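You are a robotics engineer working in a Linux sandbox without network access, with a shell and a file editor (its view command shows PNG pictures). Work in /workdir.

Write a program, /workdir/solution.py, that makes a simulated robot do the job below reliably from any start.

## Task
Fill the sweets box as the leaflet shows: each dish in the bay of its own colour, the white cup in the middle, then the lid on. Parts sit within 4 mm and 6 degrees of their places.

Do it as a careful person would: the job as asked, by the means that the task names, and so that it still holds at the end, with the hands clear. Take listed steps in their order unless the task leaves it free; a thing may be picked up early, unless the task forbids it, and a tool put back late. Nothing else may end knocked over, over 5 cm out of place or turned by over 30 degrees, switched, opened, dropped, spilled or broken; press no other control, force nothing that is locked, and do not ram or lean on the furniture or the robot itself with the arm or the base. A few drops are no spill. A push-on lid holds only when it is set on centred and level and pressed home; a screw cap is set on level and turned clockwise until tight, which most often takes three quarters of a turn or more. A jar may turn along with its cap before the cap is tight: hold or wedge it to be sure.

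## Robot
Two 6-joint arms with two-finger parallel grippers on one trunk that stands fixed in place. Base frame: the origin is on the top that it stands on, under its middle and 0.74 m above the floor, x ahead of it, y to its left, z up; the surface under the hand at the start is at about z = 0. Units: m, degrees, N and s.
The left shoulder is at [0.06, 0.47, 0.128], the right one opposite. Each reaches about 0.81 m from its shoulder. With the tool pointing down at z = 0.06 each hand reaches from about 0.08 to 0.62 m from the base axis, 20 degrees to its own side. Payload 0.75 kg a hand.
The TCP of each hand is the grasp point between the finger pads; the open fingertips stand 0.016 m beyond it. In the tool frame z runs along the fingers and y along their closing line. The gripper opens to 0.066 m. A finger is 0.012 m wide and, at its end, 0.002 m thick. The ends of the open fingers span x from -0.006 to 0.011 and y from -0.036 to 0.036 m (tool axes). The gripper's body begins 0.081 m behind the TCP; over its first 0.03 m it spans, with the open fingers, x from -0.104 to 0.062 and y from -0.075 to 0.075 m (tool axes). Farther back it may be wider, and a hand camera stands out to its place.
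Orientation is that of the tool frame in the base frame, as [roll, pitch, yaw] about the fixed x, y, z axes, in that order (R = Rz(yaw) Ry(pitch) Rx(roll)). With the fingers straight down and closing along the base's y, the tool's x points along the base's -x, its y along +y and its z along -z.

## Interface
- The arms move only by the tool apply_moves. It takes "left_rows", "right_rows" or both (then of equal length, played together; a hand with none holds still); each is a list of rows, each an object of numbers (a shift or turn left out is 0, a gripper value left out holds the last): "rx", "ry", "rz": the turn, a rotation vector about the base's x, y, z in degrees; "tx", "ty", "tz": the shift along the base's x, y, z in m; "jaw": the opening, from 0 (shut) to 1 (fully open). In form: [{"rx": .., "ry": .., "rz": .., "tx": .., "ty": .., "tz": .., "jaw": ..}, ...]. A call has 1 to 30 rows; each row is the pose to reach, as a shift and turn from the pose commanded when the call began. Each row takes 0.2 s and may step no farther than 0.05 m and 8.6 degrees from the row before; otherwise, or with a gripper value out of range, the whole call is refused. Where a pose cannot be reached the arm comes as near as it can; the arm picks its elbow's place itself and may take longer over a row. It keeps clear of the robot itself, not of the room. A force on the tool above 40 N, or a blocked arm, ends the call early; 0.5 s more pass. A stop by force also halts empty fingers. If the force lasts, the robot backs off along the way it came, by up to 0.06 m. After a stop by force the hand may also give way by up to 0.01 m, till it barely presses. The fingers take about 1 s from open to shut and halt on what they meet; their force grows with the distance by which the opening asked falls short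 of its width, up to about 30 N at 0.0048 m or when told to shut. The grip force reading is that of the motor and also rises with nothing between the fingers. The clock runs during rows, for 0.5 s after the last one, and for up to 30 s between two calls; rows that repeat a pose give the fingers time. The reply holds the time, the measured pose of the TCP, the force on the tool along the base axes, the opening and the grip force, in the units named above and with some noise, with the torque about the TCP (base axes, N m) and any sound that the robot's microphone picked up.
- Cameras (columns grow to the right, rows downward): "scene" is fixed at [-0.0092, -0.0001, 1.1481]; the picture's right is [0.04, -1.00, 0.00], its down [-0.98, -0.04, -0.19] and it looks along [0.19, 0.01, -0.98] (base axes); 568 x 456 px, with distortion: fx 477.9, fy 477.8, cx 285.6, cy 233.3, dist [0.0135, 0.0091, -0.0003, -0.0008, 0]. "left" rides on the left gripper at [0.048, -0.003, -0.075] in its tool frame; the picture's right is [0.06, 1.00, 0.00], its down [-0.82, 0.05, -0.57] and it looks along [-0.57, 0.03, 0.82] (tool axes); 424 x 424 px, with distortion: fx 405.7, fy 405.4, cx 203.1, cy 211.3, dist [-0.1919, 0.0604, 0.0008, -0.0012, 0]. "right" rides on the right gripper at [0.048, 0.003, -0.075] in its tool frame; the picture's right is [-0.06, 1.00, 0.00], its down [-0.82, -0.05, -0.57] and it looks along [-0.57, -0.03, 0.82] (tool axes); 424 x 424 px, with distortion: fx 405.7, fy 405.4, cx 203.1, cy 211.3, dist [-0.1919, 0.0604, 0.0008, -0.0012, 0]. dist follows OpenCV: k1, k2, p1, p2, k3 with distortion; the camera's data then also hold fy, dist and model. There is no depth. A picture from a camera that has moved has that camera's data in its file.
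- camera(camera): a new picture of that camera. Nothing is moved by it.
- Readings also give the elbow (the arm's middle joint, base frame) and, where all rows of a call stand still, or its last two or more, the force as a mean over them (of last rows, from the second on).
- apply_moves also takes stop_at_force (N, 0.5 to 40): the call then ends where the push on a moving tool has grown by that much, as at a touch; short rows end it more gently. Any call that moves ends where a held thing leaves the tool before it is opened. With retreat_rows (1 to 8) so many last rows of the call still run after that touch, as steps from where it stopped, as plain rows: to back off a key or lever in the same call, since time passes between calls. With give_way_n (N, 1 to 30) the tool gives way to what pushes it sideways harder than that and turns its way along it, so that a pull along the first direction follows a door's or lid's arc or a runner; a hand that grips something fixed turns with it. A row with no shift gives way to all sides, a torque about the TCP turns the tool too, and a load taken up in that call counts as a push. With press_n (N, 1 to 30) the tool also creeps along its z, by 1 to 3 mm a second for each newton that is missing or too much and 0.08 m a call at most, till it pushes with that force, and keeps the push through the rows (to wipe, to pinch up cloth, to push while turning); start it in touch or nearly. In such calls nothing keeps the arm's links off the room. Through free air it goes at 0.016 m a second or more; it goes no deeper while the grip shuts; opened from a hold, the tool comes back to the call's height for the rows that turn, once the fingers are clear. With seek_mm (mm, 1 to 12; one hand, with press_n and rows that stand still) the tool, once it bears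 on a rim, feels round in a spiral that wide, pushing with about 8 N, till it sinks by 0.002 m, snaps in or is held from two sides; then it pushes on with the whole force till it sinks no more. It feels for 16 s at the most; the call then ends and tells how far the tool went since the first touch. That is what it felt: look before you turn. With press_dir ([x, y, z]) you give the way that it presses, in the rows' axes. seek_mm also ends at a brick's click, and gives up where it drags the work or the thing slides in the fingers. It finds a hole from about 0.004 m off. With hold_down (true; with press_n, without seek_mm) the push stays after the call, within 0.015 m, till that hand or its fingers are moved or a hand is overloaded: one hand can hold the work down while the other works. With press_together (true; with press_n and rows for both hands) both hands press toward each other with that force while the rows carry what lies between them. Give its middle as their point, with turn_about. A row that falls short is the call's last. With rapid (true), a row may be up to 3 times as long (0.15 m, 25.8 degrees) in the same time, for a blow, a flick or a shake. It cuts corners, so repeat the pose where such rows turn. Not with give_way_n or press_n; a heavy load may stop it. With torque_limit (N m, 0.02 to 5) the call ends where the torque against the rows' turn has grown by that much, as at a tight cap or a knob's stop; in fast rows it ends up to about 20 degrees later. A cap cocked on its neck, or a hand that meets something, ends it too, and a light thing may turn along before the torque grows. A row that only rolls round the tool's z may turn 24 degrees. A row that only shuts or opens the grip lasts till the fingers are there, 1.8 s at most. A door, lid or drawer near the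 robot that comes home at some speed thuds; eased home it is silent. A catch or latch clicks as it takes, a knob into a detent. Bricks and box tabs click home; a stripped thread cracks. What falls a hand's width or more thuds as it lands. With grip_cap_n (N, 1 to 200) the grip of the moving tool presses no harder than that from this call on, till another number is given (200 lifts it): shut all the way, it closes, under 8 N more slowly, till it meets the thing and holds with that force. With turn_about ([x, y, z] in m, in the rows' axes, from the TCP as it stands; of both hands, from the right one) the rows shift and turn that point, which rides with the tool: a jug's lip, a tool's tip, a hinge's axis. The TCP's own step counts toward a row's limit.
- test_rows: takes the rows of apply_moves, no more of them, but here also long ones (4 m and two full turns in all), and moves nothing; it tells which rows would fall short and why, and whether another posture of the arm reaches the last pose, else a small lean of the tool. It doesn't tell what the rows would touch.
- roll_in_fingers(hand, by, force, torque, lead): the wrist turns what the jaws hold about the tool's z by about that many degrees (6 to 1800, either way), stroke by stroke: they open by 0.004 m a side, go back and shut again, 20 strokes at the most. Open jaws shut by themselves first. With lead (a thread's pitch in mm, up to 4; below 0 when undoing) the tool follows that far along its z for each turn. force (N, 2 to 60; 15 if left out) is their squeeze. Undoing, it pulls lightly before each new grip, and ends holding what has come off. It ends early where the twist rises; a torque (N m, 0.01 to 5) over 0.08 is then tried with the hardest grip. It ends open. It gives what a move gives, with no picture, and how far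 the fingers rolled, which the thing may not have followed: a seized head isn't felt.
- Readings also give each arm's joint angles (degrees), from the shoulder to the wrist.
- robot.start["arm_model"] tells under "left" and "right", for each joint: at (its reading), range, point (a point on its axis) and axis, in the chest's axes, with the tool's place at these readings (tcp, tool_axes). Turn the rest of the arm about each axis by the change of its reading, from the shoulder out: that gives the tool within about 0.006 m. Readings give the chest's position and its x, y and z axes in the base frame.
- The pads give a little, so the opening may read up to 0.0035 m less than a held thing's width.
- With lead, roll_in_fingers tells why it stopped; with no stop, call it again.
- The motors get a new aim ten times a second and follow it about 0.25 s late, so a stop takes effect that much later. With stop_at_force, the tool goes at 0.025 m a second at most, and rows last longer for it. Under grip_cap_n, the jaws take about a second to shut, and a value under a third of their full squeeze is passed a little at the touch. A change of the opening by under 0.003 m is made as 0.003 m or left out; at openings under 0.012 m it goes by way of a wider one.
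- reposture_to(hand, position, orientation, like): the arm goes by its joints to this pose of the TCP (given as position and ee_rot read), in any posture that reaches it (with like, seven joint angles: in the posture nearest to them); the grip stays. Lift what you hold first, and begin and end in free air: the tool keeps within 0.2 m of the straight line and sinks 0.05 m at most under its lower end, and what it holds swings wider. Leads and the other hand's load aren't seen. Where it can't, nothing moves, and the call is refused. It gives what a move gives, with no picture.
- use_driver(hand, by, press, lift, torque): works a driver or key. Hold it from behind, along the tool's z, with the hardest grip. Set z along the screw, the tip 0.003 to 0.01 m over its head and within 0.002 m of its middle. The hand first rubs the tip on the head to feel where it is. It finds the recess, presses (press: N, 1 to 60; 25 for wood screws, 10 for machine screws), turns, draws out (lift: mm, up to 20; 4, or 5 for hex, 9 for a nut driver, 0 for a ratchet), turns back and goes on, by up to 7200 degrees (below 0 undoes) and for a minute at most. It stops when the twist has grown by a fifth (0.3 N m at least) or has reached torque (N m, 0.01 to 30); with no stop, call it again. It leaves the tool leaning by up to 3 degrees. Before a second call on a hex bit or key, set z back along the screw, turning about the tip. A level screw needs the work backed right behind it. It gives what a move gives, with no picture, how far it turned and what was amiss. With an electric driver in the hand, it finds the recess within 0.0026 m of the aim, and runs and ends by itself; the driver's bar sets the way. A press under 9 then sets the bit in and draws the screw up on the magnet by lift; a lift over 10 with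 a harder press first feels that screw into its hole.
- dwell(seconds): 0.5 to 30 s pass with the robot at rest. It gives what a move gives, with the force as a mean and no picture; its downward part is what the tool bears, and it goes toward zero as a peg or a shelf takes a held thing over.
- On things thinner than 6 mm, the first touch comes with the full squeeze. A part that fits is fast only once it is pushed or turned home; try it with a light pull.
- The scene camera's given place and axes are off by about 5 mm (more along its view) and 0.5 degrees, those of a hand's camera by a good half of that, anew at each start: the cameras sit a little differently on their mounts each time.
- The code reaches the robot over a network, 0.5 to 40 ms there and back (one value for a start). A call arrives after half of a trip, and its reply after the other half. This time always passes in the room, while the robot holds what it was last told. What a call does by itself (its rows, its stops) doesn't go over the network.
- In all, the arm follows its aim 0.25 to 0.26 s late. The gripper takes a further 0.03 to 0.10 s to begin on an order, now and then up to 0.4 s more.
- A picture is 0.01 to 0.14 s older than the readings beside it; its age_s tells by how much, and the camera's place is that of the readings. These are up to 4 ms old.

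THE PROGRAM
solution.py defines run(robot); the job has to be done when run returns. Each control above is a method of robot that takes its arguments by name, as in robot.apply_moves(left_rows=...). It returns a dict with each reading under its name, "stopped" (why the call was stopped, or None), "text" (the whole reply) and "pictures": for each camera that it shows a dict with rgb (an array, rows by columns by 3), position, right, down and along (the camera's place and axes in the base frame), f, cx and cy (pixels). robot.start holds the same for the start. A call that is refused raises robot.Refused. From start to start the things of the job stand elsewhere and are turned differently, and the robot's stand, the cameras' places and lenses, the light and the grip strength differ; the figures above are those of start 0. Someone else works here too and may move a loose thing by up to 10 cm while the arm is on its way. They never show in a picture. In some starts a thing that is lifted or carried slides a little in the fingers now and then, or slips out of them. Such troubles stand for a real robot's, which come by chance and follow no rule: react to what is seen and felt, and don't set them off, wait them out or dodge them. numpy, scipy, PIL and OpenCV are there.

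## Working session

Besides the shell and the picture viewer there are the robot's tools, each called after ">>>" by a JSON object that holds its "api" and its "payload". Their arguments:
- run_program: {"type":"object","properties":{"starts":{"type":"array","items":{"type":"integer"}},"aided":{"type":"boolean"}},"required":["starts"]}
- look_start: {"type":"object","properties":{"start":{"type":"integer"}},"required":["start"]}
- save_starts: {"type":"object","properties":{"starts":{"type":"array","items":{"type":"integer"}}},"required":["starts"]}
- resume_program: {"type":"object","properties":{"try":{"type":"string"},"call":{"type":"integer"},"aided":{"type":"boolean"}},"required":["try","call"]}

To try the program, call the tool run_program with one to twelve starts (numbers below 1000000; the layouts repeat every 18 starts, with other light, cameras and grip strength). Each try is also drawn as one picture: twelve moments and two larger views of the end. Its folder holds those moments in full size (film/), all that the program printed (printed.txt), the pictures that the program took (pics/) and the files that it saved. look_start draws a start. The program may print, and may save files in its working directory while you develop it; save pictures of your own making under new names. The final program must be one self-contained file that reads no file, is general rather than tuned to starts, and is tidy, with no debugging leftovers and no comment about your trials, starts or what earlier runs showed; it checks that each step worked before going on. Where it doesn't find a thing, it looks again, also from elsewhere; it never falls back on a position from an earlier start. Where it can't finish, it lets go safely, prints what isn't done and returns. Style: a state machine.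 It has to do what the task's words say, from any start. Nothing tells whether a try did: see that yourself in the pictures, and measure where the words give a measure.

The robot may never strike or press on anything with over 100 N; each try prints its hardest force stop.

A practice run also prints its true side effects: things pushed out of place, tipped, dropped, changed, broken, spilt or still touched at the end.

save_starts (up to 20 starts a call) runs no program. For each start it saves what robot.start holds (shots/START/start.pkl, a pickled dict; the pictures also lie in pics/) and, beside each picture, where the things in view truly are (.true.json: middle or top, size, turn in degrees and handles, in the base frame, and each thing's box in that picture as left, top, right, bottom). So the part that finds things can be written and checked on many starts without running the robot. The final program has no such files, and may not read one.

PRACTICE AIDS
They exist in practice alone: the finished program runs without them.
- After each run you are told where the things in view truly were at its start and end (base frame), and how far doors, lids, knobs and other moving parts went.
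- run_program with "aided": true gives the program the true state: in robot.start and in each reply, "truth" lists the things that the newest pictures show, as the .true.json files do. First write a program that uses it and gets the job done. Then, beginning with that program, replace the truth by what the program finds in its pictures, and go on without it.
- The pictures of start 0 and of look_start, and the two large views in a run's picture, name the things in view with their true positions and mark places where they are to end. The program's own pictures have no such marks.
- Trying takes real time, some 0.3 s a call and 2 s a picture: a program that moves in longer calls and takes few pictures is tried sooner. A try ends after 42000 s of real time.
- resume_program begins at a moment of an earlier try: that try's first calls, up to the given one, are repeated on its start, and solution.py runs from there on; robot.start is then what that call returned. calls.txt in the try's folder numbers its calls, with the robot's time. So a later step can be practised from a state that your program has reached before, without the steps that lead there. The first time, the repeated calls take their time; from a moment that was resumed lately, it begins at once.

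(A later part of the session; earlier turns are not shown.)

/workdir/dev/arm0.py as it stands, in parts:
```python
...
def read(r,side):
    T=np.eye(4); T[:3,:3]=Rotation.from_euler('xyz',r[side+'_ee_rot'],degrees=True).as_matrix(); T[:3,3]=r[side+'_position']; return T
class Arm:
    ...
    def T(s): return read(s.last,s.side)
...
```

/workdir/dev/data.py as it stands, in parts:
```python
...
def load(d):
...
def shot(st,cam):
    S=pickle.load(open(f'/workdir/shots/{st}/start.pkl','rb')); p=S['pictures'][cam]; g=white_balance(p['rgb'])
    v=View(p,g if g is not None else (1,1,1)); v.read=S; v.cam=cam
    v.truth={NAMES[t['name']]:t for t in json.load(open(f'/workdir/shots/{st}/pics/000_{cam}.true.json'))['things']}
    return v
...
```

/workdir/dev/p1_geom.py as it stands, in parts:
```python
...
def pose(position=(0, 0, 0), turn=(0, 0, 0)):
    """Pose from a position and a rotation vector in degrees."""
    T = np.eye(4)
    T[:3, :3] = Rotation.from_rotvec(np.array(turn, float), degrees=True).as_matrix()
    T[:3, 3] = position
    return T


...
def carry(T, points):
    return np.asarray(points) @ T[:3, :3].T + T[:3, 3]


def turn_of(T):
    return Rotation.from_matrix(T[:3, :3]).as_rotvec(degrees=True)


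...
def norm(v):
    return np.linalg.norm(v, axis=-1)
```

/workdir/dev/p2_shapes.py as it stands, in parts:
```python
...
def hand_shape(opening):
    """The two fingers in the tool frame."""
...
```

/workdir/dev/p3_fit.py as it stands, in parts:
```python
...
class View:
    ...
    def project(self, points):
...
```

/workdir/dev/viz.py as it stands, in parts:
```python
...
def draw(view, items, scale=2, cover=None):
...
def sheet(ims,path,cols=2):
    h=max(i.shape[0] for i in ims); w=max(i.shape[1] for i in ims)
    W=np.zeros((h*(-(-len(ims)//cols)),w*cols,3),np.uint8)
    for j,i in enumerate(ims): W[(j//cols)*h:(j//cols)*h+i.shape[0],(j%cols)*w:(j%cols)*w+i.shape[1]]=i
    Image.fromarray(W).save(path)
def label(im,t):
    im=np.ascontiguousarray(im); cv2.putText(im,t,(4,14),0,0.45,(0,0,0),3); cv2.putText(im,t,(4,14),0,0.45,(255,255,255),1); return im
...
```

```bash
cd /workdir; cat dev/p3_fit.py; cat dev/viz.py dev/data.py
```

```text
from p2_shapes import *  #DEV

# ---------------------------------------------------------------- pictures and fitting shapes to them

# Hue (middle, half width; degrees), saturation (from, to) and brightness (from, to) after white balance.
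PALETTE = {
    "red": (2, 14, 0.25, 2, 0.42, 2), "red sweets": (0, 360, -1, 0.22, 0.40, 2),
    "blue": (224, 13, 0.18, 2, 0.35, 2), "blue sweets": (43, 10, 0.28, 0.60, 0.40, 2),
    "green": (125, 35, 0.22, 2, 0.25, 2), "green sweets": (26, 9, 0.55, 2, 0.30, 2),
    "purple": (268, 28, 0.14, 2, 0.28, 2), "purple sweets": (46, 14, 0.17, 0.52, 0.35, 2),
    "yellow": (57, 13, 0.38, 2, 0.50, 2), "yellow sweets": (17, 13, 0.30, 2, 0.10, 0.60),
    "pink": (330, 22, 0.12, 0.50, 0.45, 2), "pink sweets": (90, 45, 0.04, 0.26, 0.40, 2),
    "white": (0, 360, -1, 0.16, 0.62, 2), "white sweets": (0, 12, 0.48, 2, 0.18, 2),
    "gold": (53, 13, 0.42, 2, 0.55, 2), "dark": (0, 360, -1, 2, -1, 0.27),
    "table": (202, 11, 0.22, 2, 0.30, 2), "board": (40, 11, 0.20, 0.52, 0.38, 2),
    "paper": (0, 360, -1, 0.20, 0.35, 2),
}
TABLE_TINT = np.array([0.72, 1.0, 1.17])


def white_balance(rgb):
    """Channel gains that give the blue table top its usual tint; None if too little of it shows."""
    hue, saturation, value = cv2.split(cv2.cvtColor(np.float32(rgb) / 255, cv2.COLOR_RGB2HSV))
    table = (abs(hue - 200) < 13) & (saturation > 0.2) & (value > 0.4)
    if table.sum() < 8000:
        return None
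    tint = np.median(rgb[table], axis=0)
    return TABLE_TINT * tint[1] / tint


class View:
    """A picture with its camera. Poses are in the base frame as that camera's given place has it."""

    def __init__(self, picture, gains=(1, 1, 1)):
        self.rgb = np.float32(picture["rgb"][..., :3] * np.asarray(gains, float))
        self.hsv = cv2.split(cv2.cvtColor(cv2.GaussianBlur(self.rgb, (0, 0), 0.6) / 255, cv2.COLOR_RGB2HSV))
        self.maps = {}
        self.focal = np.array([picture["f"], picture.get("fy", picture["f"])])
        self.centre = np.array([picture["cx"], picture["cy"]])
        self.dist = np.array(picture.get("dist", np.zeros(5)), float)
        self.T = np.eye(4)
        axes = np.array([picture["right"], picture["down"], picture["along"]]).T
        self.T[:3, :3] = Rotation.from_matrix(axes).as_matrix()
        self.T[:3, 3] = picture["position"]
        self.blocked = np.zeros(self.rgb.shape[:2], np.float32)

    def project(self, points):
        local = carry(inverse(self.T), points)
        depth = np.maximum(local[..., 2], 1e-4)
        x, y = np.clip(local[..., 0] / depth, -2, 2), np.clip(local[..., 1] / depth, -2, 2)
        k1, k2, p1, p2, k3 = self.dist
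        r = x * x + y * y
        radial = 1 + r * (k1 + r * (k2 + r * k3))
        bent = np.stack([x * radial + 2 * p1 * x * y + p2 * (r + 2 * x * x),
                         y * radial + 2 * p2 * x * y + p1 * (r + 2 * y * y)], -1)
        return bent * self.focal + self.centre

    def rays(self, pixels):
        flat = ((np.asarray(pixels, float) - self.centre) / self.focal).reshape(-1, 1, 2)
        flat = cv2.undistortPoints(flat, np.eye(3), self.dist).reshape(-1, 2)
        return np.c_[flat, np.ones(len(flat))] @ self.T[:3, :3].T

    def like(self, colour):
        """For each pixel, from 0 to 1, how well it matches a colour of the palette."""
        if colour not in self.maps:
            middle, half, *limits = PALETTE[colour]
            hue, saturation, value = self.hsv
            margins = ((half - abs(wrap(hue - middle))) / 6, (saturation - limits[0]) / 0.1,
                       (limits[1] - saturation) / 0.1, (value - limits[2]) / 0.12, (limits[3] - value) / 0.12)
            self.maps[colour] = np.float32(np.prod([np.clip(m + 0.5, 0, 1) for m in margins], axis=0))
        return self.maps[colour]

    def behind(self, shape, T, margin=5):
        """This picture without the part that the shape at pose T hides."""
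        rows, columns = self.blocked.shape
        grid = np.stack(np.meshgrid(np.arange(1.5, columns, 4), np.arange(1.5, rows, 4)), -1)
        depth = shape.cast(carry(inverse(T), self.T[:3, 3]), self.rays(grid) @ T[:3, :3])[0]
        hidden = cv2.resize(np.float32(np.isfinite(depth).reshape(grid.shape[:2])), None, fx=4, fy=4)
        rest = copy.copy(self)
        rest.blocked = np.maximum(self.blocked, cv2.dilate(hidden[:rows, :columns], np.ones((2 * margin + 1,) * 2)))
        return rest

    def free(self, pixels, margin=2):
        """Which pixels lie in the picture and are not hidden."""
        size = np.array(self.rgb.shape[1::-1])
        inside = np.all((pixels >= margin) & (pixels <= size - 1 - margin), axis=-1)
        return inside & (sample(self.blocked, pixels) < 0.5)


def sample(image, pixels):
    grid = np.asarray(pixels, np.float32)
    flat = grid.reshape(-1, 2)
    rows = -(-max(len(flat), 1) // 1024)
    padded = np.zeros((rows * 1024, 2), np.float32)
    padded[:len(flat)] = flat
    values = cv2.remap(image, padded.reshape(rows, 1024, 2), None, cv2.INTER_LINEAR, borderMode=cv2.BORDER_REPLICATE)
    return values.reshape(rows * 1024, -1)[:len(flat)].reshape(grid.shape[:-1] + image.shape[2:])


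def colour_gap(a, b):
    """How unlike two colours are; shade counts for less than hue. About 1 is a plain difference."""
    d = np.log(a + 20) - np.log(b + 20)
    shade = d.mean(-1)
    return np.sqrt((shade / 0.3) ** 2 + (norm(d - shade[..., None]) / 0.16) ** 2)


PLAIN = ("pad", "rim", "band", "disc", "finger")    # kinds of face whose name begins with their colour


def telling(face, other):
    """How well a face's colour marks its border with another face; 0 if it doesn't."""
    kind = face.split()[-1]
    if face == other:
        return 0
    if kind in PLAIN:
        return 3
    if kind == "wall":
        return 2 if other != "sweets" else 0
    return 1 if (face, other) == ("lacquer", "around") else 0


def outline(view, shape, T, spacing=5.0):
    """Points on the shape's edges that show, each with its normal in the picture and the face behind that."""
    ends = view.project(carry(T, shape.edges))
    counts = np.clip(norm(ends[:, 1] - ends[:, 0]) / spacing, 1, 80).astype(int)
    edge = np.repeat(np.arange(len(counts)), counts)
    along = np.concatenate([(np.arange(n) + 0.5) / n for n in counts])[:, None]
    run = shape.edges[edge, 1] - shape.edges[edge, 0]
    points = shape.edges[edge, 0] + along * run
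    pixels = view.project(carry(T, points))
    tangent = view.project(carry(T, points + 0.01 * run)) - pixels
    keep = view.free(pixels, 4) & (norm(tangent) > 1e-4)
    points, pixels, tangent, edge = points[keep], pixels[keep], tangent[keep], edge[keep]
    normals = np.c_[-tangent[:, 1], tangent[:, 0]] / norm(tangent)[:, None]
    if not len(points):
        return points, normals, np.zeros(0, object), edge
    eye = carry(inverse(T), view.T[:3, 3])
    shown = shape.cast(eye, points - eye)[0] > 1 - 0.0004 / norm(points - eye)
    points, pixels, normals, edge = points[shown], pixels[shown], normals[shown], edge[shown]
    if not len(points):
        return points, normals, np.zeros(0, object), edge
    back, front = (shape.cast(eye, view.rays(pixels + side * normals) @ T[:3, :3])[1] for side in (-0.3, 0.3))
    rank = np.array([[telling(a, b), telling(b, a)] for a, b in zip(back, front)])
    flip, keep = rank[:, 1] > rank[:, 0], rank.max(1) > 0
    normals[flip] *= -1
    return points[keep], normals[keep], np.where(flip, front, back)[keep], edge[keep]


def weighted_median(values, weights):
    order = np.argsort(values, axis=0)
    middle = (np.cumsum(weights[order], axis=0) < weights.sum() / 2).sum(0)
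    return np.take_along_axis(values, order, 0)[middle, np.arange(values.shape[1])]


def find_edges(view, pixels, normals, faces, edge, reach):
    """For each point, how far along its normal the border of its face lies (NaN where none shows)."""
    steps = np.arange(-reach - 2, reach + 2.01, 0.5)
    tangents = np.c_[-normals[:, 1], normals[:, 0]]
    line = pixels[:, None] + steps[:, None] * normals[:, None]
    profile = sum(sample(view.rgb, line + s * tangents[:, None]) for s in (-1.3, 0, 1.3)) / 3
    own = np.zeros((len(pixels), 3))
    nearness = np.exp(-0.5 * ((steps + 1.5) / (reach / 3)) ** 2)
    groups = np.array([f if f.split()[-1] in ("pad", "rim") else f"{f} {e}" for f, e in zip(faces, edge)])
    for group in set(groups):
        members = groups == group
        colour, *_, kind = faces[members][0].split() * 2
        if kind in PLAIN:
            weights = (sample(view.like(colour), line[members]) + 0.02) * nearness
            own[members] = weighted_median(profile[members].reshape(-1, 3), weights.ravel())
        else:
            own[members] = np.median(profile[members, int(2 * reach) + 1], axis=0)
    contrast = norm(profile[:, 2:] - profile[:, :-2])
    middle, before, after = contrast[:, 3:-3], contrast[:, 2:-4], contrast[:, 4:-2]
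    offsets = steps[4:-4]
    alike = np.exp(-0.5 * colour_gap(profile[:, 1:-7], own[:, None]) ** 2)
    unlike = 1 - np.exp(-2 * colour_gap(profile[:, 7:-1], own[:, None]) ** 2)
    score = np.sqrt(np.minimum(middle, 40) / 40) * alike * np.sqrt(unlike) * np.exp(-0.5 * (offsets / reach) ** 2)
    score *= (middle >= before) & (middle > after) & (middle > 6) & view.free(line[:, 4:-4])
    best, index = score.argmax(1), np.arange(len(score))
    a, b, c = before[index, best], middle[index, best], after[index, best]
    offset = offsets[best] + 0.25 * (a - c) / np.minimum(a - 2 * b + c, -1e-6)
    return np.where(score[index, best] > 0.12, offset, np.nan)


class Fit:
    def __init__(self, T, share=0.0, count=0, spread=None):
        self.T, self.share, self.count = T, share, count
        self.spread = np.full(6, np.inf) if spread is None else spread


def fit(view, shape, T, reaches=(8, 5, 3, 2), trust=(0.02, 8.0)):
    """Pull the shape's edges onto those in the picture; `trust` is how far off (m, degrees) T may be."""
    first = T
    prior = np.diag(np.concatenate([np.broadcast_to(t, 3) for t in trust]) ** -2.0)
    nudges = np.diag([1e-4] * 3 + [0.05] * 3)
    for reach in reaches:
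        points, normals, faces, edge = outline(view, shape, T)
        if len(points) < 12:
            return Fit(T)
        pixels = view.project(carry(T, points))
        offsets = find_edges(view, pixels, normals, faces, edge, reach)
        found = np.isfinite(offsets)
        if found.sum() < 12:
            return Fit(T)
        points, normals = points[found], normals[found]
        goal = (pixels[found] * normals).sum(1) + offsets[found]

        def miss(V):
            return (view.project(carry(V, points)) * normals).sum(1) - goal

        slopes = np.array([(miss(T @ pose(n[:3], n[3:])) - miss(T)) / n.sum() for n in nudges]).T
        for width in np.geomspace(reach / 2, max(0.5, reach / 6), 5):
            error = miss(T)
            weights = 1 / (1 + (error / width) ** 2) ** 2
            drift = inverse(first) @ T
            sureness = slopes.T @ (slopes * weights[:, None]) + prior
            step = -np.linalg.solve(sureness, slopes.T @ (weights * error) + prior @ np.r_[drift[:3, 3], turn_of(drift)])
            T = T @ pose(step[:3], step[3:])
    good = int((abs(miss(T)) < 1.0).sum())
    result = Fit(T, good / len(found), good, np.sqrt(np.diag(np.linalg.inv(sureness))))
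    result.debug = (points, normals, goal, miss(T), faces[found], edge[found])  #DEV
    return result


def search(view, shape, around, reach, yaws, cell=0.002, keep=1):
    """Where the shape's coloured marks match best, level at the height of `around`: [(score, pose)]."""
    extent = max(norm(points[:, :2]).max() for _, points in shape.marks) + 2 * cell
    half = int(np.ceil(extent / cell))
    xs, ys = (around[k] + np.arange(-n - half, n + half + 1) * cell
              for k, n in enumerate(np.ceil(np.broadcast_to(reach, 2) / cell)))
    plane = np.stack(np.meshgrid(xs, ys, indexing="ij"), -1)
    layers = []
    for colour, points in shape.marks:
        pixels = view.project(np.dstack([plane, np.full(plane.shape[:2], around[2] + points[:, 2].mean())]))
        layer = np.where(view.free(pixels), sample(view.like(colour), pixels), 0.15)
        layers.append(cv2.GaussianBlur(np.float32(layer), (0, 0), 0.0015 / cell))
    best, best_yaw = 0, 0
    for yaw in yaws:
        score = 0
        for layer, (_, points) in zip(layers, shape.marks):
            kernel = np.zeros((2 * half + 1,) * 2, np.float32)
            np.add.at(kernel, tuple(np.rint(carry(yawed(yaw), points)[:, :2].T / cell).astype(int) + half), 1 / len(points))
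            score = score + np.log(np.maximum(cv2.matchTemplate(layer, kernel, cv2.TM_CCORR), 0.02))
        score = np.exp(score / len(layers))
        best_yaw, best = np.where(score > best, yaw, best_yaw), np.maximum(score, best)
    found = []
    for _ in range(keep):
        i, j = np.unravel_index(best.argmax(), best.shape)
        found.append((float(best[i, j]), yawed(best_yaw[i, j], (xs[i + half], ys[j + half], around[2]))))
        cv2.circle(best, (int(j), int(i)), int(0.035 / cell), 0, -1)
    return found
from p3_fit import *
from PIL import Image
def draw(view, items, scale=2, cover=None):
    im=cv2.resize(np.clip(view.rgb,0,255).astype(np.uint8),None,fx=scale,fy=scale,interpolation=cv2.INTER_CUBIC)
    if view.blocked.any():
        b=cv2.resize(view.blocked,None,fx=scale,fy=scale)>0.5
        cs,_=cv2.findContours(b.astype(np.uint8),cv2.RETR_LIST,cv2.CHAIN_APPROX_NONE); cv2.drawContours(im,cs,-1,(255,128,0),1)
    for it in items:
        shape,T=it[:2]; cv=it[2] if len(it)>2 else cover
        p,n,f,e=outline(view,shape,T)
        if not len(p): continue
        px=view.project(carry(T,p)); o=find_edges(view,px,n,f,e,2)
        for q,oo in zip(px,o):
            c=(0,255,0) if abs(oo)<1 else (255,0,255)
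            cv2.circle(im,tuple(np.round(((q+0.5)*scale-0.5)*16).astype(int)),16,c,-1,cv2.LINE_AA,4)
    return im
def sheet(ims,path,cols=2):
    h=max(i.shape[0] for i in ims); w=max(i.shape[1] for i in ims)
    W=np.zeros((h*(-(-len(ims)//cols)),w*cols,3),np.uint8)
    for j,i in enumerate(ims): W[(j//cols)*h:(j//cols)*h+i.shape[0],(j%cols)*w:(j%cols)*w+i.shape[1]]=i
    Image.fromarray(W).save(path)
def label(im,t):
    im=np.ascontiguousarray(im); cv2.putText(im,t,(4,14),0,0.45,(0,0,0),3); cv2.putText(im,t,(4,14),0,0.45,(255,255,255),1); return im
def dark_mask(v):
    m=((v.rgb.max(-1)<75)&(np.ptp(v.rgb,axis=-1)<22)).astype(np.uint8)
    m=cv2.morphologyEx(m,cv2.MORPH_OPEN,np.ones((15,15),np.uint8))
    v.blocked=cv2.dilate(m,np.ones((11,11),np.uint8)).astype(np.float32)
from viz import *
from arm0 import read
import pickle,glob
NAMES={'candied coconut dish':'red','candied ginger dish':'blue','candied kumquat dish':'green','candied lotus seed dish':'purple','candied tamarind dish':'yellow','candied winter melon dish':'pink','melon seed cup':'white','sweets box lid':'lid','lacquer sweets box':'box','sweets box leaflet':'leaflet','sweet dish board':'board1','sweets lid board':'board2'}
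def true_pose(t):
    n=NAMES[t['name']]; c=np.array(t['centre'])
    if n=='box': return yawed(t['yaw']+90,(c[0],c[1],0))
    if n=='lid': return yawed(t['yaw']+90,c+(0,0,0.0105))
    return yawed(t['yaw']+90,c+(0,0,t['size'][2]/2))
def load(d):
    L=pickle.load(open(d+'/log.pkl','rb')); truth={}
    for t in L[0][1].get('truth',[]): truth[NAMES[t['name']]]=t
    out=[]; gs={}
    for e in L[1:]:
        if e[0]=='pic':
            g=white_balance(e[4]['pictures'][e[2]]['rgb'])
            if g is not None: gs.setdefault(e[2],[]).append(g)
    for e in L[1:]:
        if e[0]=='pic':
            for t in e[4].get('truth',[]): truth[NAMES[t['name']]]=t
            v=View(e[4]['pictures'][e[2]],np.median(gs[e[2]],0)); v.cam=e[2]; v.read=e[3]; v.tag=NAMES.get(e[1],e[1]); v.truth=truth; v.run=d; out.append(v)
    return out

import json
def shot(st,cam):
    S=pickle.load(open(f'/workdir/shots/{st}/start.pkl','rb')); p=S['pictures'][cam]; g=white_balance(p['rgb'])
    v=View(p,g if g is not None else (1,1,1)); v.read=S; v.cam=cam
    v.truth={NAMES[t['name']]:t for t in json.load(open(f'/workdir/shots/{st}/pics/000_{cam}.true.json'))['things']}
    return v
def make(tag): return box_shape() if tag=='box' else lid_shape() if tag=='lid' else cup_shape() if tag=='white' else dish_shape(tag)
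```

```bash
cd /workdir; cat dev/arm0.py; cat solution.py; cat dev/ba2.py
```

```text
from p3_fit import *
import pickle
DOWN=np.diag([-1.,1,-1,1])
def grip_pose(position,yaw,pitch=0): return yawed(yaw,position)@DOWN@pose(turn=(0,pitch,0))
class Kin:
    def __init__(s,start,side):
        m=start['arm_model'][side]; idx=[0,1,3,4,5,6]
        s.q0=np.array(m['at'])[idx]; s.pt=np.array(m['point'])[idx]+start['chest position']; s.ax=np.array(m['axis'])[idx]
        s.ax/=norm(s.ax)[:,None]
        s.T0=np.eye(4); s.T0[:3,:3]=Rotation.from_matrix(np.array(m['tool_axes']).T).as_matrix(); s.T0[:3,3]=np.array(m['tcp'])+start['chest position']
    def fk(s,q):
        T=np.eye(4); J=[]
        for p,a,d in zip(s.pt,s.ax,q-s.q0):
            J.append((carry(T,p),T[:3,:3]@a))
            T=T@pose(p,a*d)@pose(-p)
        T=T@s.T0
        return T,np.array([np.r_[np.cross(a,T[:3,3]-p)*np.pi/180,a] for p,a in J]).T
    def ik(s,T,q):
        for i in range(8):
            A,J=s.fk(q); q=q+np.linalg.solve(J,np.concatenate(gap(A,T)))
        return q
def read(r,side):
    T=np.eye(4); T[:3,:3]=Rotation.from_euler('xyz',r[side+'_ee_rot'],degrees=True).as_matrix(); T[:3,3]=r[side+'_position']; return T
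class Arm:
    def __init__(s,robot,side,log):
        s.r=robot; s.side=side; s.last=robot.start; s.cmd=s.T.copy(); s.log=log
        s.base=np.array([0.06,0.47 if side=='left' else -0.47,0])
    @property
    def T(s): return read(s.last,s.side)
    def cyl(s,T):
        d=T[:3,3]-s.base; h=np.degrees(np.arctan2(d[1],d[0])); y=yaw_of(T@DOWN)
        return np.r_[h,norm(d[:2]),d[2],wrap(y-h),turn_of(inverse(grip_pose((0,0,0),y))@T)]
    def uncyl(s,c): return grip_pose(s.base+[c[1]*np.cos(np.radians(c[0])),c[1]*np.sin(np.radians(c[0])),c[2]],c[0]+c[3])@pose(turn=c[4:])
    def play(s,poses,jaw=None,**kw):
        for i in range(0,len(poses),30):
            rows=[]
            for P in poses[i:i+30]:
                row=dict(zip(('tx','ty','tz','rx','ry','rz'),map(float,np.concatenate(gap(s.cmd,P)))))
                if jaw is not None: row['jaw']=jaw
                rows.append(row)
            s.last=s.r.apply_moves(**{s.side+'_rows':rows},**kw); s.cmd=poses[i:i+30][-1]
            s.log.append(('move',s.side,s.cmd,{k:v for k,v in s.last.items() if k!='truth'}))
            if s.last['stopped']: print('STOP',s.side,s.last['stopped'],np.round(s.cyl(s.cmd),2))
    def to(s,T,jaw=None,hold=1,**kw):
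        a,b=s.cyl(s.cmd),s.cyl(T); n=1
        while True:
            P=[s.uncyl(a+(b-a)*k/n) for k in range(n+1)]
            g=[gap(x,y) for x,y in zip(P,P[1:])]
            if max(norm(x[0]) for x in g)<0.035 and max(norm(x[1]) for x in g)<8: break
            n+=1
        s.play(P[1:]+[P[-1]]*hold,jaw,**kw)
    def look(s,tag,cam=None):
        g=s.r.camera(camera=cam or s.side)
        s.log.append(('pic',tag,cam or s.side,s.last,g)); return View(g['pictures'][cam or s.side])
import sys; sys.path.insert(0,'/workdir/dev')
from arm0 import *
def run(robot):
    log=[('start',robot.start)]; rng=np.random.default_rng(int(robot.start['left_position'][0]*1e4))
    A={s:Arm(robot,s,log) for s in ('left','right')}
    def park(a): a.to(shifted(a.cmd,(0,0,0.22-a.cmd[2,3]))); a.to(a.uncyl(np.r_[15 if a.side=='left' else -15,0.25,0.25,0,0,0,0]))
    for a in A.values():
        for j in (1,0.77,0.33,0):
            a.to(a.cmd,jaw=j,hold=3); a.look('jaw%g'%j)
        a.to(a.cmd,jaw=1); park(a)
    g=robot.camera(camera='scene'); log.append(('pic','scene','scene',A['right'].last,g))
    T={t['name']:t for t in robot.start['truth']}; T.update({t['name']:t for t in g['truth']})
    def visit(a,name,rels,zs):
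        c=np.array(T[name]['centre']); d=c-a.base; h=np.degrees(np.arctan2(d[1],d[0]))
        for rel,z in zip(rels,zs):
            yaw=h+rel; back=0.55*(z+0.075-0.03)-0.048
            p=np.r_[c[:2]-back*np.array([np.cos(np.radians(yaw)),np.sin(np.radians(yaw))]),z]
            r=norm((p-a.base)[:2])
            if r>0.55: p[:2]=a.base[:2]+(p-a.base)[:2]*0.55/r
            if r<0.16: p[:2]=a.base[:2]+(p-a.base)[:2]*0.16/r
            P=grip_pose(p,yaw)
            if a.cmd[2,3]<0.14: a.to(shifted(a.cmd,(0,0,0.15-a.cmd[2,3])))
            if z<0.14: a.to(shifted(P,(0,0,0.15-z)))
            a.to(P); a.look(name)
    for name in T:
        if name.endswith(' dish'):
            c=np.array(T[name]['centre']); a=A['left']
            visit(a,name,(rng.uniform(-30,30),rng.uniform(-90,90)),(0.17,0.085))
    visit(A['left'],'lacquer sweets box',(0,rng.uniform(-40,40)),(0.17,0.09)); park(A['left'])
    a=A['right']
    visit(a,'lacquer sweets box',(0,rng.uniform(-100,100)),(0.2,0.08))
    if 'melon seed cup' in T: visit(a,'melon seed cup',(0,rng.uniform(-60,60)),(0.18,0.10))
    visit(a,'sweets box lid',(0,rng.uniform(-60,60),rng.uniform(-60,60)),(0.28,0.22,0.15))
    pickle.dump(log,open('log.pkl','wb'))
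from data import *
import p2_shapes
G=p2_shapes.G
groups=[[shot(st,c)] for st in range(18) for c in ('left','right') if st not in (1,2,3,4)]
for st in (1,2,3,4):
    V=load(f'../runs/005_start{st}'); groups+= [V[0:3],V[4:7]]
keys=['xa','xb','xc','yc','xd','yd','tip_t']
X=[np.eye(4) for g in groups]
for it in range(7):
    H=np.eye(len(keys))*1e-2; b=np.zeros(len(keys)); sh=[]; E=[]
    for gi,g in enumerate(groups):
        Jp=[];Jg=[];er=[]
        for v in g:
            w=v.read[v.cam+'_width']; T0=read(v.read,v.cam); s=hand_shape(w)
            f=fit(v,s,T0@X[gi],reaches=(30,20,10,5,3) if it<3 else (5,3),trust=(0.003,0.3 if it>1 else 1))
            if f.count<20: continue
            P,N,goal,err,faces,edge=f.debug; sh.append(f.share); T=T0@X[gi]
            e=s.edges[edge]; al=(norm(P-e[:,0])/norm(e[:,1]-e[:,0]))[:,None]
            m=lambda T,P:(v.project(carry(T,P))*N).sum(1)
            wt=1/(1+(err/(3 if it<3 else 0.7))**2)
            Jp.append(wt[:,None]*np.array([(m(T@pose(n[:3],n[3:]),P)-m(T,P))/n.sum() for n in np.diag([1e-4]*3+[.05]*3)]).T)
            cols=[]
            for k in keys:
                G[k]+=1e-4; d=hand_shape(w).edges-s.edges; G[k]-=1e-4
                cols.append((m(T,P+d[edge,0]*(1-al)+d[edge,1]*al)-m(T,P))/0.1)
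            Jg.append(wt[:,None]*np.array(cols).T); er.append(wt*(m(T,P)-goal)); E.append(err)
        if not Jp: groups[gi]=g; continue
        pr=np.diag([1/0.003]*3+[1/0.3]*3)*2
        Jp=np.vstack(Jp+[pr]); Jg=np.vstack(Jg+[np.zeros((6,len(keys)))]); er=np.concatenate(er+[pr@np.r_[X[gi][:3,3],turn_of(X[gi])]])
        A=np.linalg.pinv(Jp); Pj=Jg-Jp@(A@Jg); H+=Pj.T@Pj; b+=Pj.T@er; g[0].sys=(A,Jg,er)
    x=-np.linalg.solve(H,b)
    for k,d in zip(keys,x): G[k]+=d/1000
    for gi,g in enumerate(groups):
        if hasattr(g[0],'sys'): A,Jg,er=g[0].sys; d=-A@(er+Jg@x); X[gi]=X[gi]@pose(d[:3],d[3:])
    print(it,np.mean(sh).round(2),np.min(sh).round(2),np.median(abs(np.concatenate(E))).round(2),{k:round(float(G[k]*1000),2) for k in keys})
O=np.array([np.r_[x[:3,3]*1000,turn_of(x)] for x in X]); print(O.mean(0).round(2),O.std(0).round(2),abs(O).max(0).round(1))
sheet([draw(v,[(hand_shape(v.read[v.cam+'_width']),read(v.read,v.cam)@X[-1])],1.3) for v in groups[-1]],'/tmp/a.png',3)
```

View /workdir/start0/pics/000_scene.png

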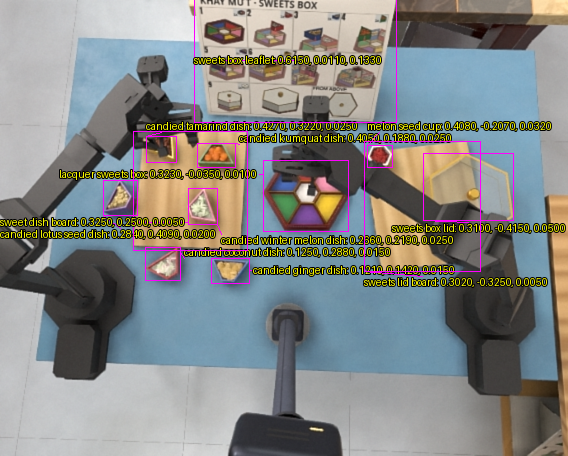

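```bash
cd /workdir/dev; cat > t6.py <<'E'
from data import *
V=load('../runs/005_start1')
print([(v.cam,v.tag) for v in V])
sheet([label(np.clip(v.rgb,0,255).astype(np.uint8),f"{v.cam} {v.tag} w={v.read[v.cam+'_width']}") for v in V[:8]],'/tmp/a.png',4)
E
python t6.py
```

```text
[('left', 'jaw1'), ('left', 'jaw0.77'), ('left', 'jaw0.33'), ('left', 'jaw0'), ('right', 'jaw1'), ('right', 'jaw0.77'), ('right', 'jaw0.33'), ('right', 'jaw0'), ('scene', 'scene'), ('left', 'red'), ('left', 'red'), ('left', 'blue'), ('left', 'blue'), ('left', 'green'), ('left', 'green'), ('left', 'purple'), ('left', 'purple'), ('left', 'yellow'), ('left', 'yellow'), ('left', 'pink'), ('left', 'pink'), ('left', 'box'), ('left', 'box'), ('right', 'box'), ('right', 'box'), ('right', 'white'), ('right', 'white'), ('right', 'lid'), ('right', 'lid'), ('right', 'lid')]
```

View /tmp/a.png

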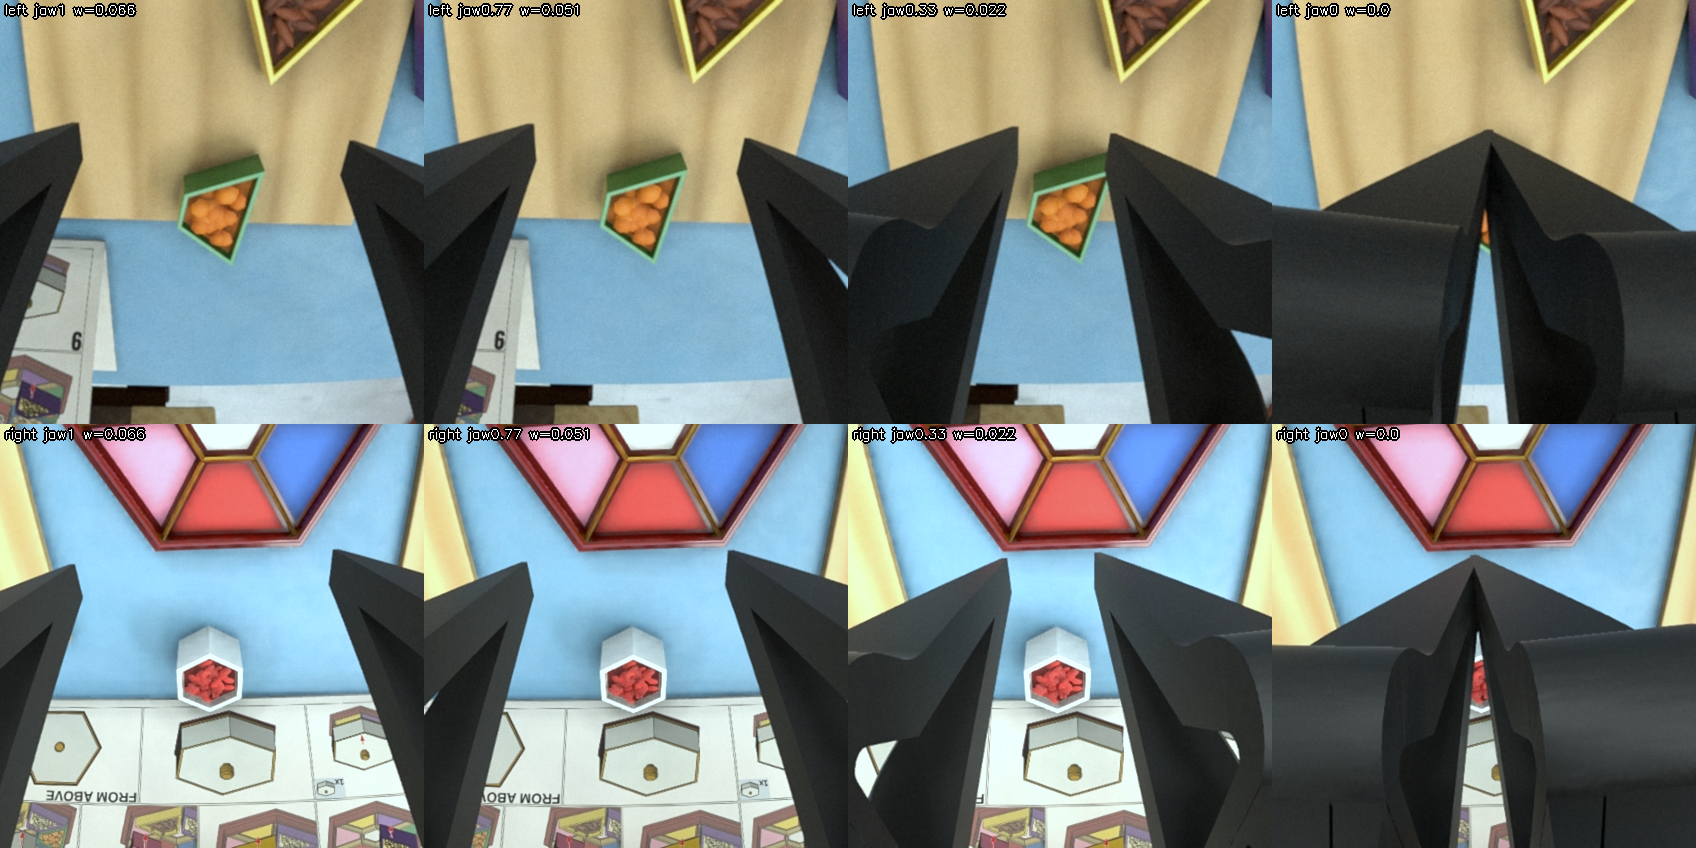

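```bash
cd /workdir/dev; cat > ba2.py <<'E'
from data import *
import p2_shapes
G=p2_shapes.G
G.update(xa=0.006,xb=-0.005,xc=-0.022,yc=0.005,xd=0.034,yd=0.034,tip_t=0.002,tip_y=0.0)
groups=[[shot(st,c)] for st in range(18) for c in ('left','right') if st not in (1,2,3,4)]
for st in (1,2,3,4):
    V=load(f'../runs/005_start{st}'); groups+= [V[0:3],V[4:7]]
v=groups[-2]
sheet([draw(v,[(hand_shape(v.read[v.cam+'_width']),read(v.read,v.cam))],1.3) for v in groups[-1]+groups[-2]],'/tmp/a.png',3)
E
python ba2.py
```

```text
(no output)
```

View /tmp/a.png

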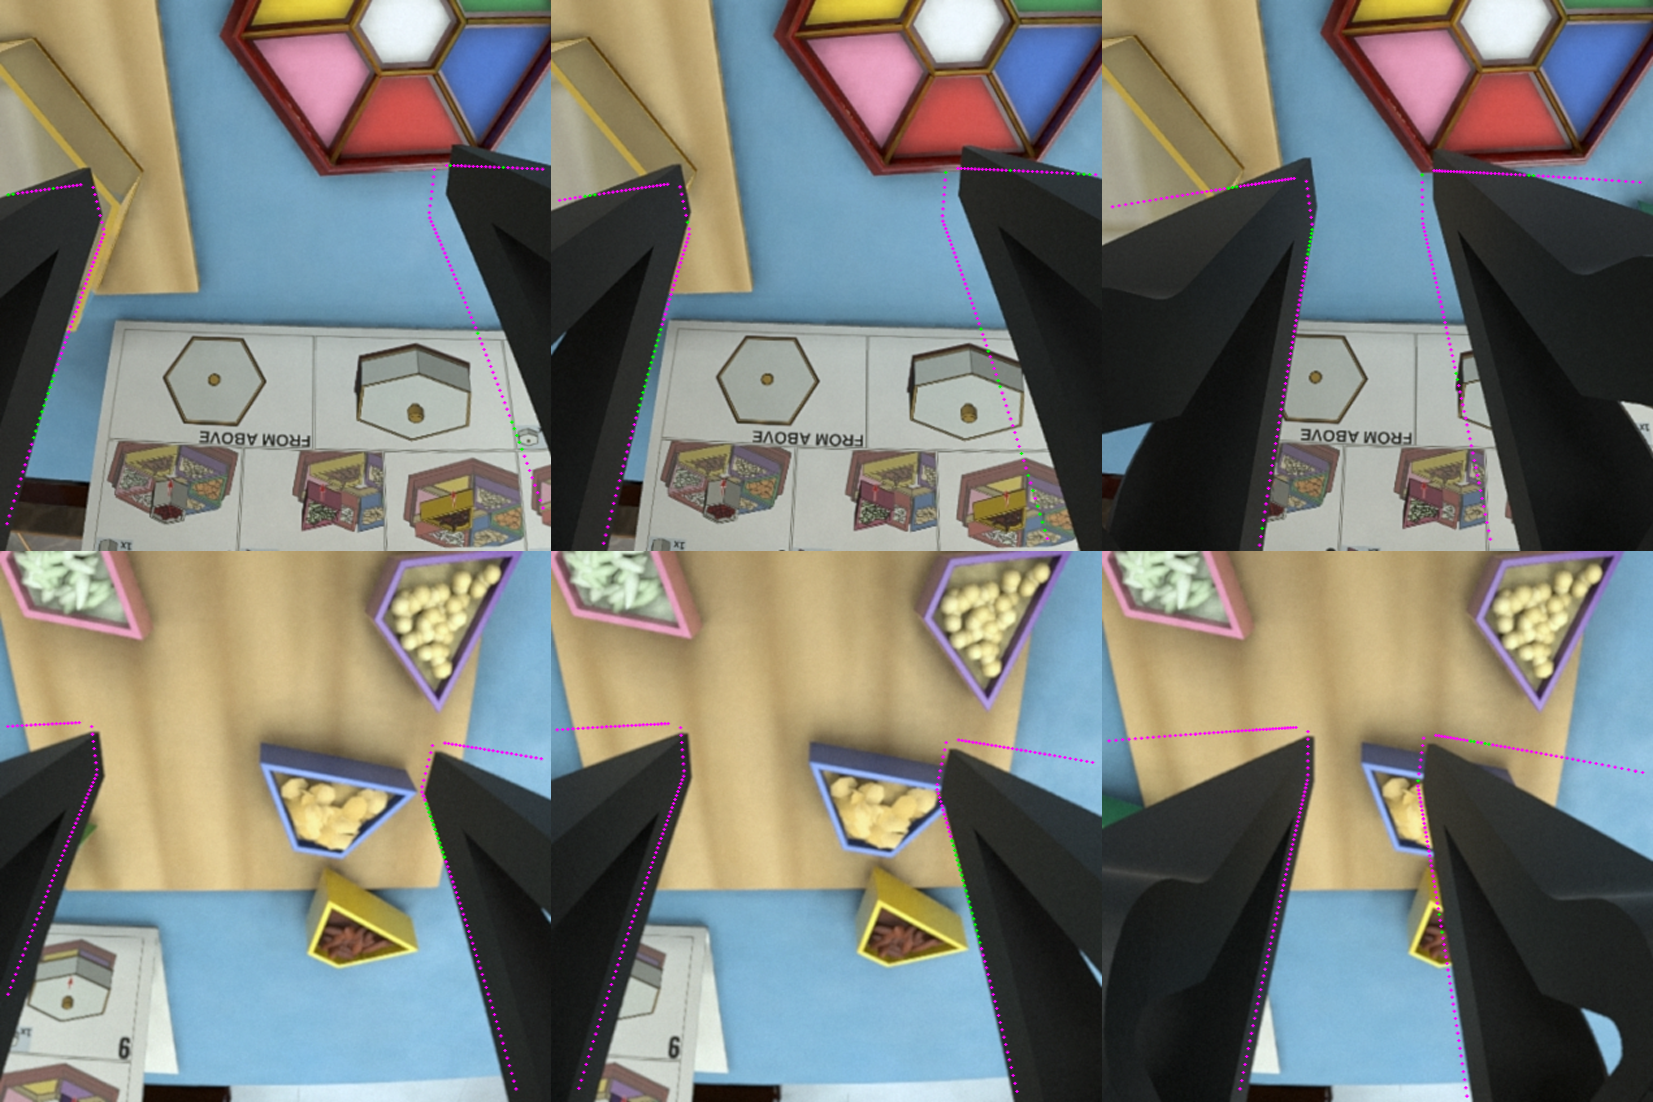

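```bash
cd /workdir/dev; cat > ba2.py <<'E'
from data import *
import p2_shapes
G=p2_shapes.G
G.update(xa=0.0058,xb=-0.0045,xc=-0.019,yc=0.005,xd=0.018,yd=0.034,tip_t=0.002,tip_y=0.0)
groups=[[shot(st,c)] for st in range(18) for c in ('left','right') if st not in (1,2,3,4)]
for st in (1,2,3,4):
    V=load(f'../runs/005_start{st}'); groups+= [V[0:3],V[4:7]]
keys=['xa','xb','xc','yc','xd','yd','tip_y']
X=[np.eye(4) for g in groups]
for it in range(9):
    H=np.eye(len(keys))*3; b=np.zeros(len(keys)); sh=[]; E=[]
    for gi,g in enumerate(groups):
        Jp=[];Jg=[];er=[]
        for v in g:
            w=v.read[v.cam+'_width']; T0=read(v.read,v.cam); s=hand_shape(w)
            f=fit(v,s,T0@X[gi],reaches=(30,20,10,5,3) if it<4 else (5,3),trust=(0.003,0.3 if it>1 else 1))
            if f.count<20: continue
            P,N,goal,err,faces,edge=f.debug; sh.append(f.share); T=T0@X[gi]
            e=s.edges[edge]; al=(norm(P-e[:,0])/norm(e[:,1]-e[:,0]))[:,None]
            m=lambda T,P:(v.project(carry(T,P))*N).sum(1)
            wt=1/(1+(err/(4 if it<4 else 0.7))**2)
            Jp.append(wt[:,None]*np.array([(m(T@pose(n[:3],n[3:]),P)-m(T,P))/n.sum() for n in np.diag([1e-4]*3+[.05]*3)]).T)
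            cols=[]
            for k in keys:
                G[k]+=1e-4; d=hand_shape(w).edges-s.edges; G[k]-=1e-4
                cols.append((m(T,P+d[edge,0]*(1-al)+d[edge,1]*al)-m(T,P))/0.1)
            Jg.append(wt[:,None]*np.array(cols).T); er.append(wt*(m(T,P)-goal)); E.append(err)
        if not Jp: continue
        pr=np.diag([1/0.003]*3+[1/0.3]*3)*2
        Jp=np.vstack(Jp+[pr]); Jg=np.vstack(Jg+[np.zeros((6,len(keys)))]); er=np.concatenate(er+[pr@np.r_[X[gi][:3,3],turn_of(X[gi])]])
        A=np.linalg.pinv(Jp); Pj=Jg-Jp@(A@Jg); H+=Pj.T@Pj; b+=Pj.T@er; g[0].sys=(A,Jg,er)
    x=np.clip(-np.linalg.solve(H,b),-3,3)
    for k,d in zip(keys,x): G[k]+=d/1000
    for gi,g in enumerate(groups):
        if hasattr(g[0],'sys'): A,Jg,er=g[0].sys; d=-A@(er+Jg@x); X[gi]=X[gi]@pose(d[:3],d[3:])
    print(it,np.mean(sh).round(2),np.min(sh).round(2),np.median(abs(np.concatenate(E))).round(2),{k:round(float(G[k]*1000),2) for k in keys})
O=np.array([np.r_[x[:3,3]*1000,turn_of(x)] for x in X]); print(O.mean(0).round(2),O.std(0).round(2),abs(O).max(0).round(1))
sheet([draw(v,[(hand_shape(v.read[v.cam+'_width']),read(v.read,v.cam)@X[k])],1.3) for k in (-1,-2) for v in groups[k]],'/tmp/a.png',3)
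E
time python ba2.py
```

```text
0 0.75 0.38 0.11 {'xa': 6.36, 'xb': -3.56, 'xc': -22.0, 'yc': 6.77, 'xd': 21.0, 'yd': 31.0, 'tip_y': 0.89}
1 0.72 0.63 0.1 {'xa': 7.25, 'xb': -2.1, 'xc': -25.0, 'yc': 7.22, 'xd': 21.74, 'yd': 32.36, 'tip_y': 0.25}
2 0.84 0.67 0.27 {'xa': 7.27, 'xb': -1.76, 'xc': -27.64, 'yc': 7.23, 'xd': 21.6, 'yd': 32.42, 'tip_y': 0.07}
3 0.91 0.77 0.06 {'xa': 7.37, 'xb': -2.36, 'xc': -28.16, 'yc': 7.25, 'xd': 21.74, 'yd': 32.47, 'tip_y': 0.14}
4 0.99 0.95 0.07 {'xa': 7.53, 'xb': -2.3, 'xc': -28.1, 'yc': 7.09, 'xd': 21.58, 'yd': 33.16, 'tip_y': -0.08}
5 0.99 0.96 0.06 {'xa': 7.59, 'xb': -2.28, 'xc': -28.13, 'yc': 7.11, 'xd': 21.53, 'yd': 33.45, 'tip_y': -0.08}
6 0.99 0.96 0.06 {'xa': 7.6, 'xb': -2.27, 'xc': -28.14, 'yc': 7.12, 'xd': 21.49, 'yd': 33.58, 'tip_y': -0.09}
7 0.99 0.96 0.06 {'xa': 7.6, 'xb': -2.28, 'xc': -28.14, 'yc': 7.12, 'xd': 21.47, 'yd': 33.63, 'tip_y': -0.09}
8 0.99 0.96 0.06 {'xa': 7.6, 'xb': -2.28, 'xc': -28.14, 'yc': 7.12, 'xd': 21.47, 'yd': 33.65, 'tip_y': -0.09}
[-0.    0.58  0.08  0.01  0.    0.02] [2.9  2.   2.82 0.17 0.14 0.24] [6.8 4.1 8.4 0.4 0.5 0.7]
real	0m12.539s
user	0m12.267s
sys	0m0.472s
```

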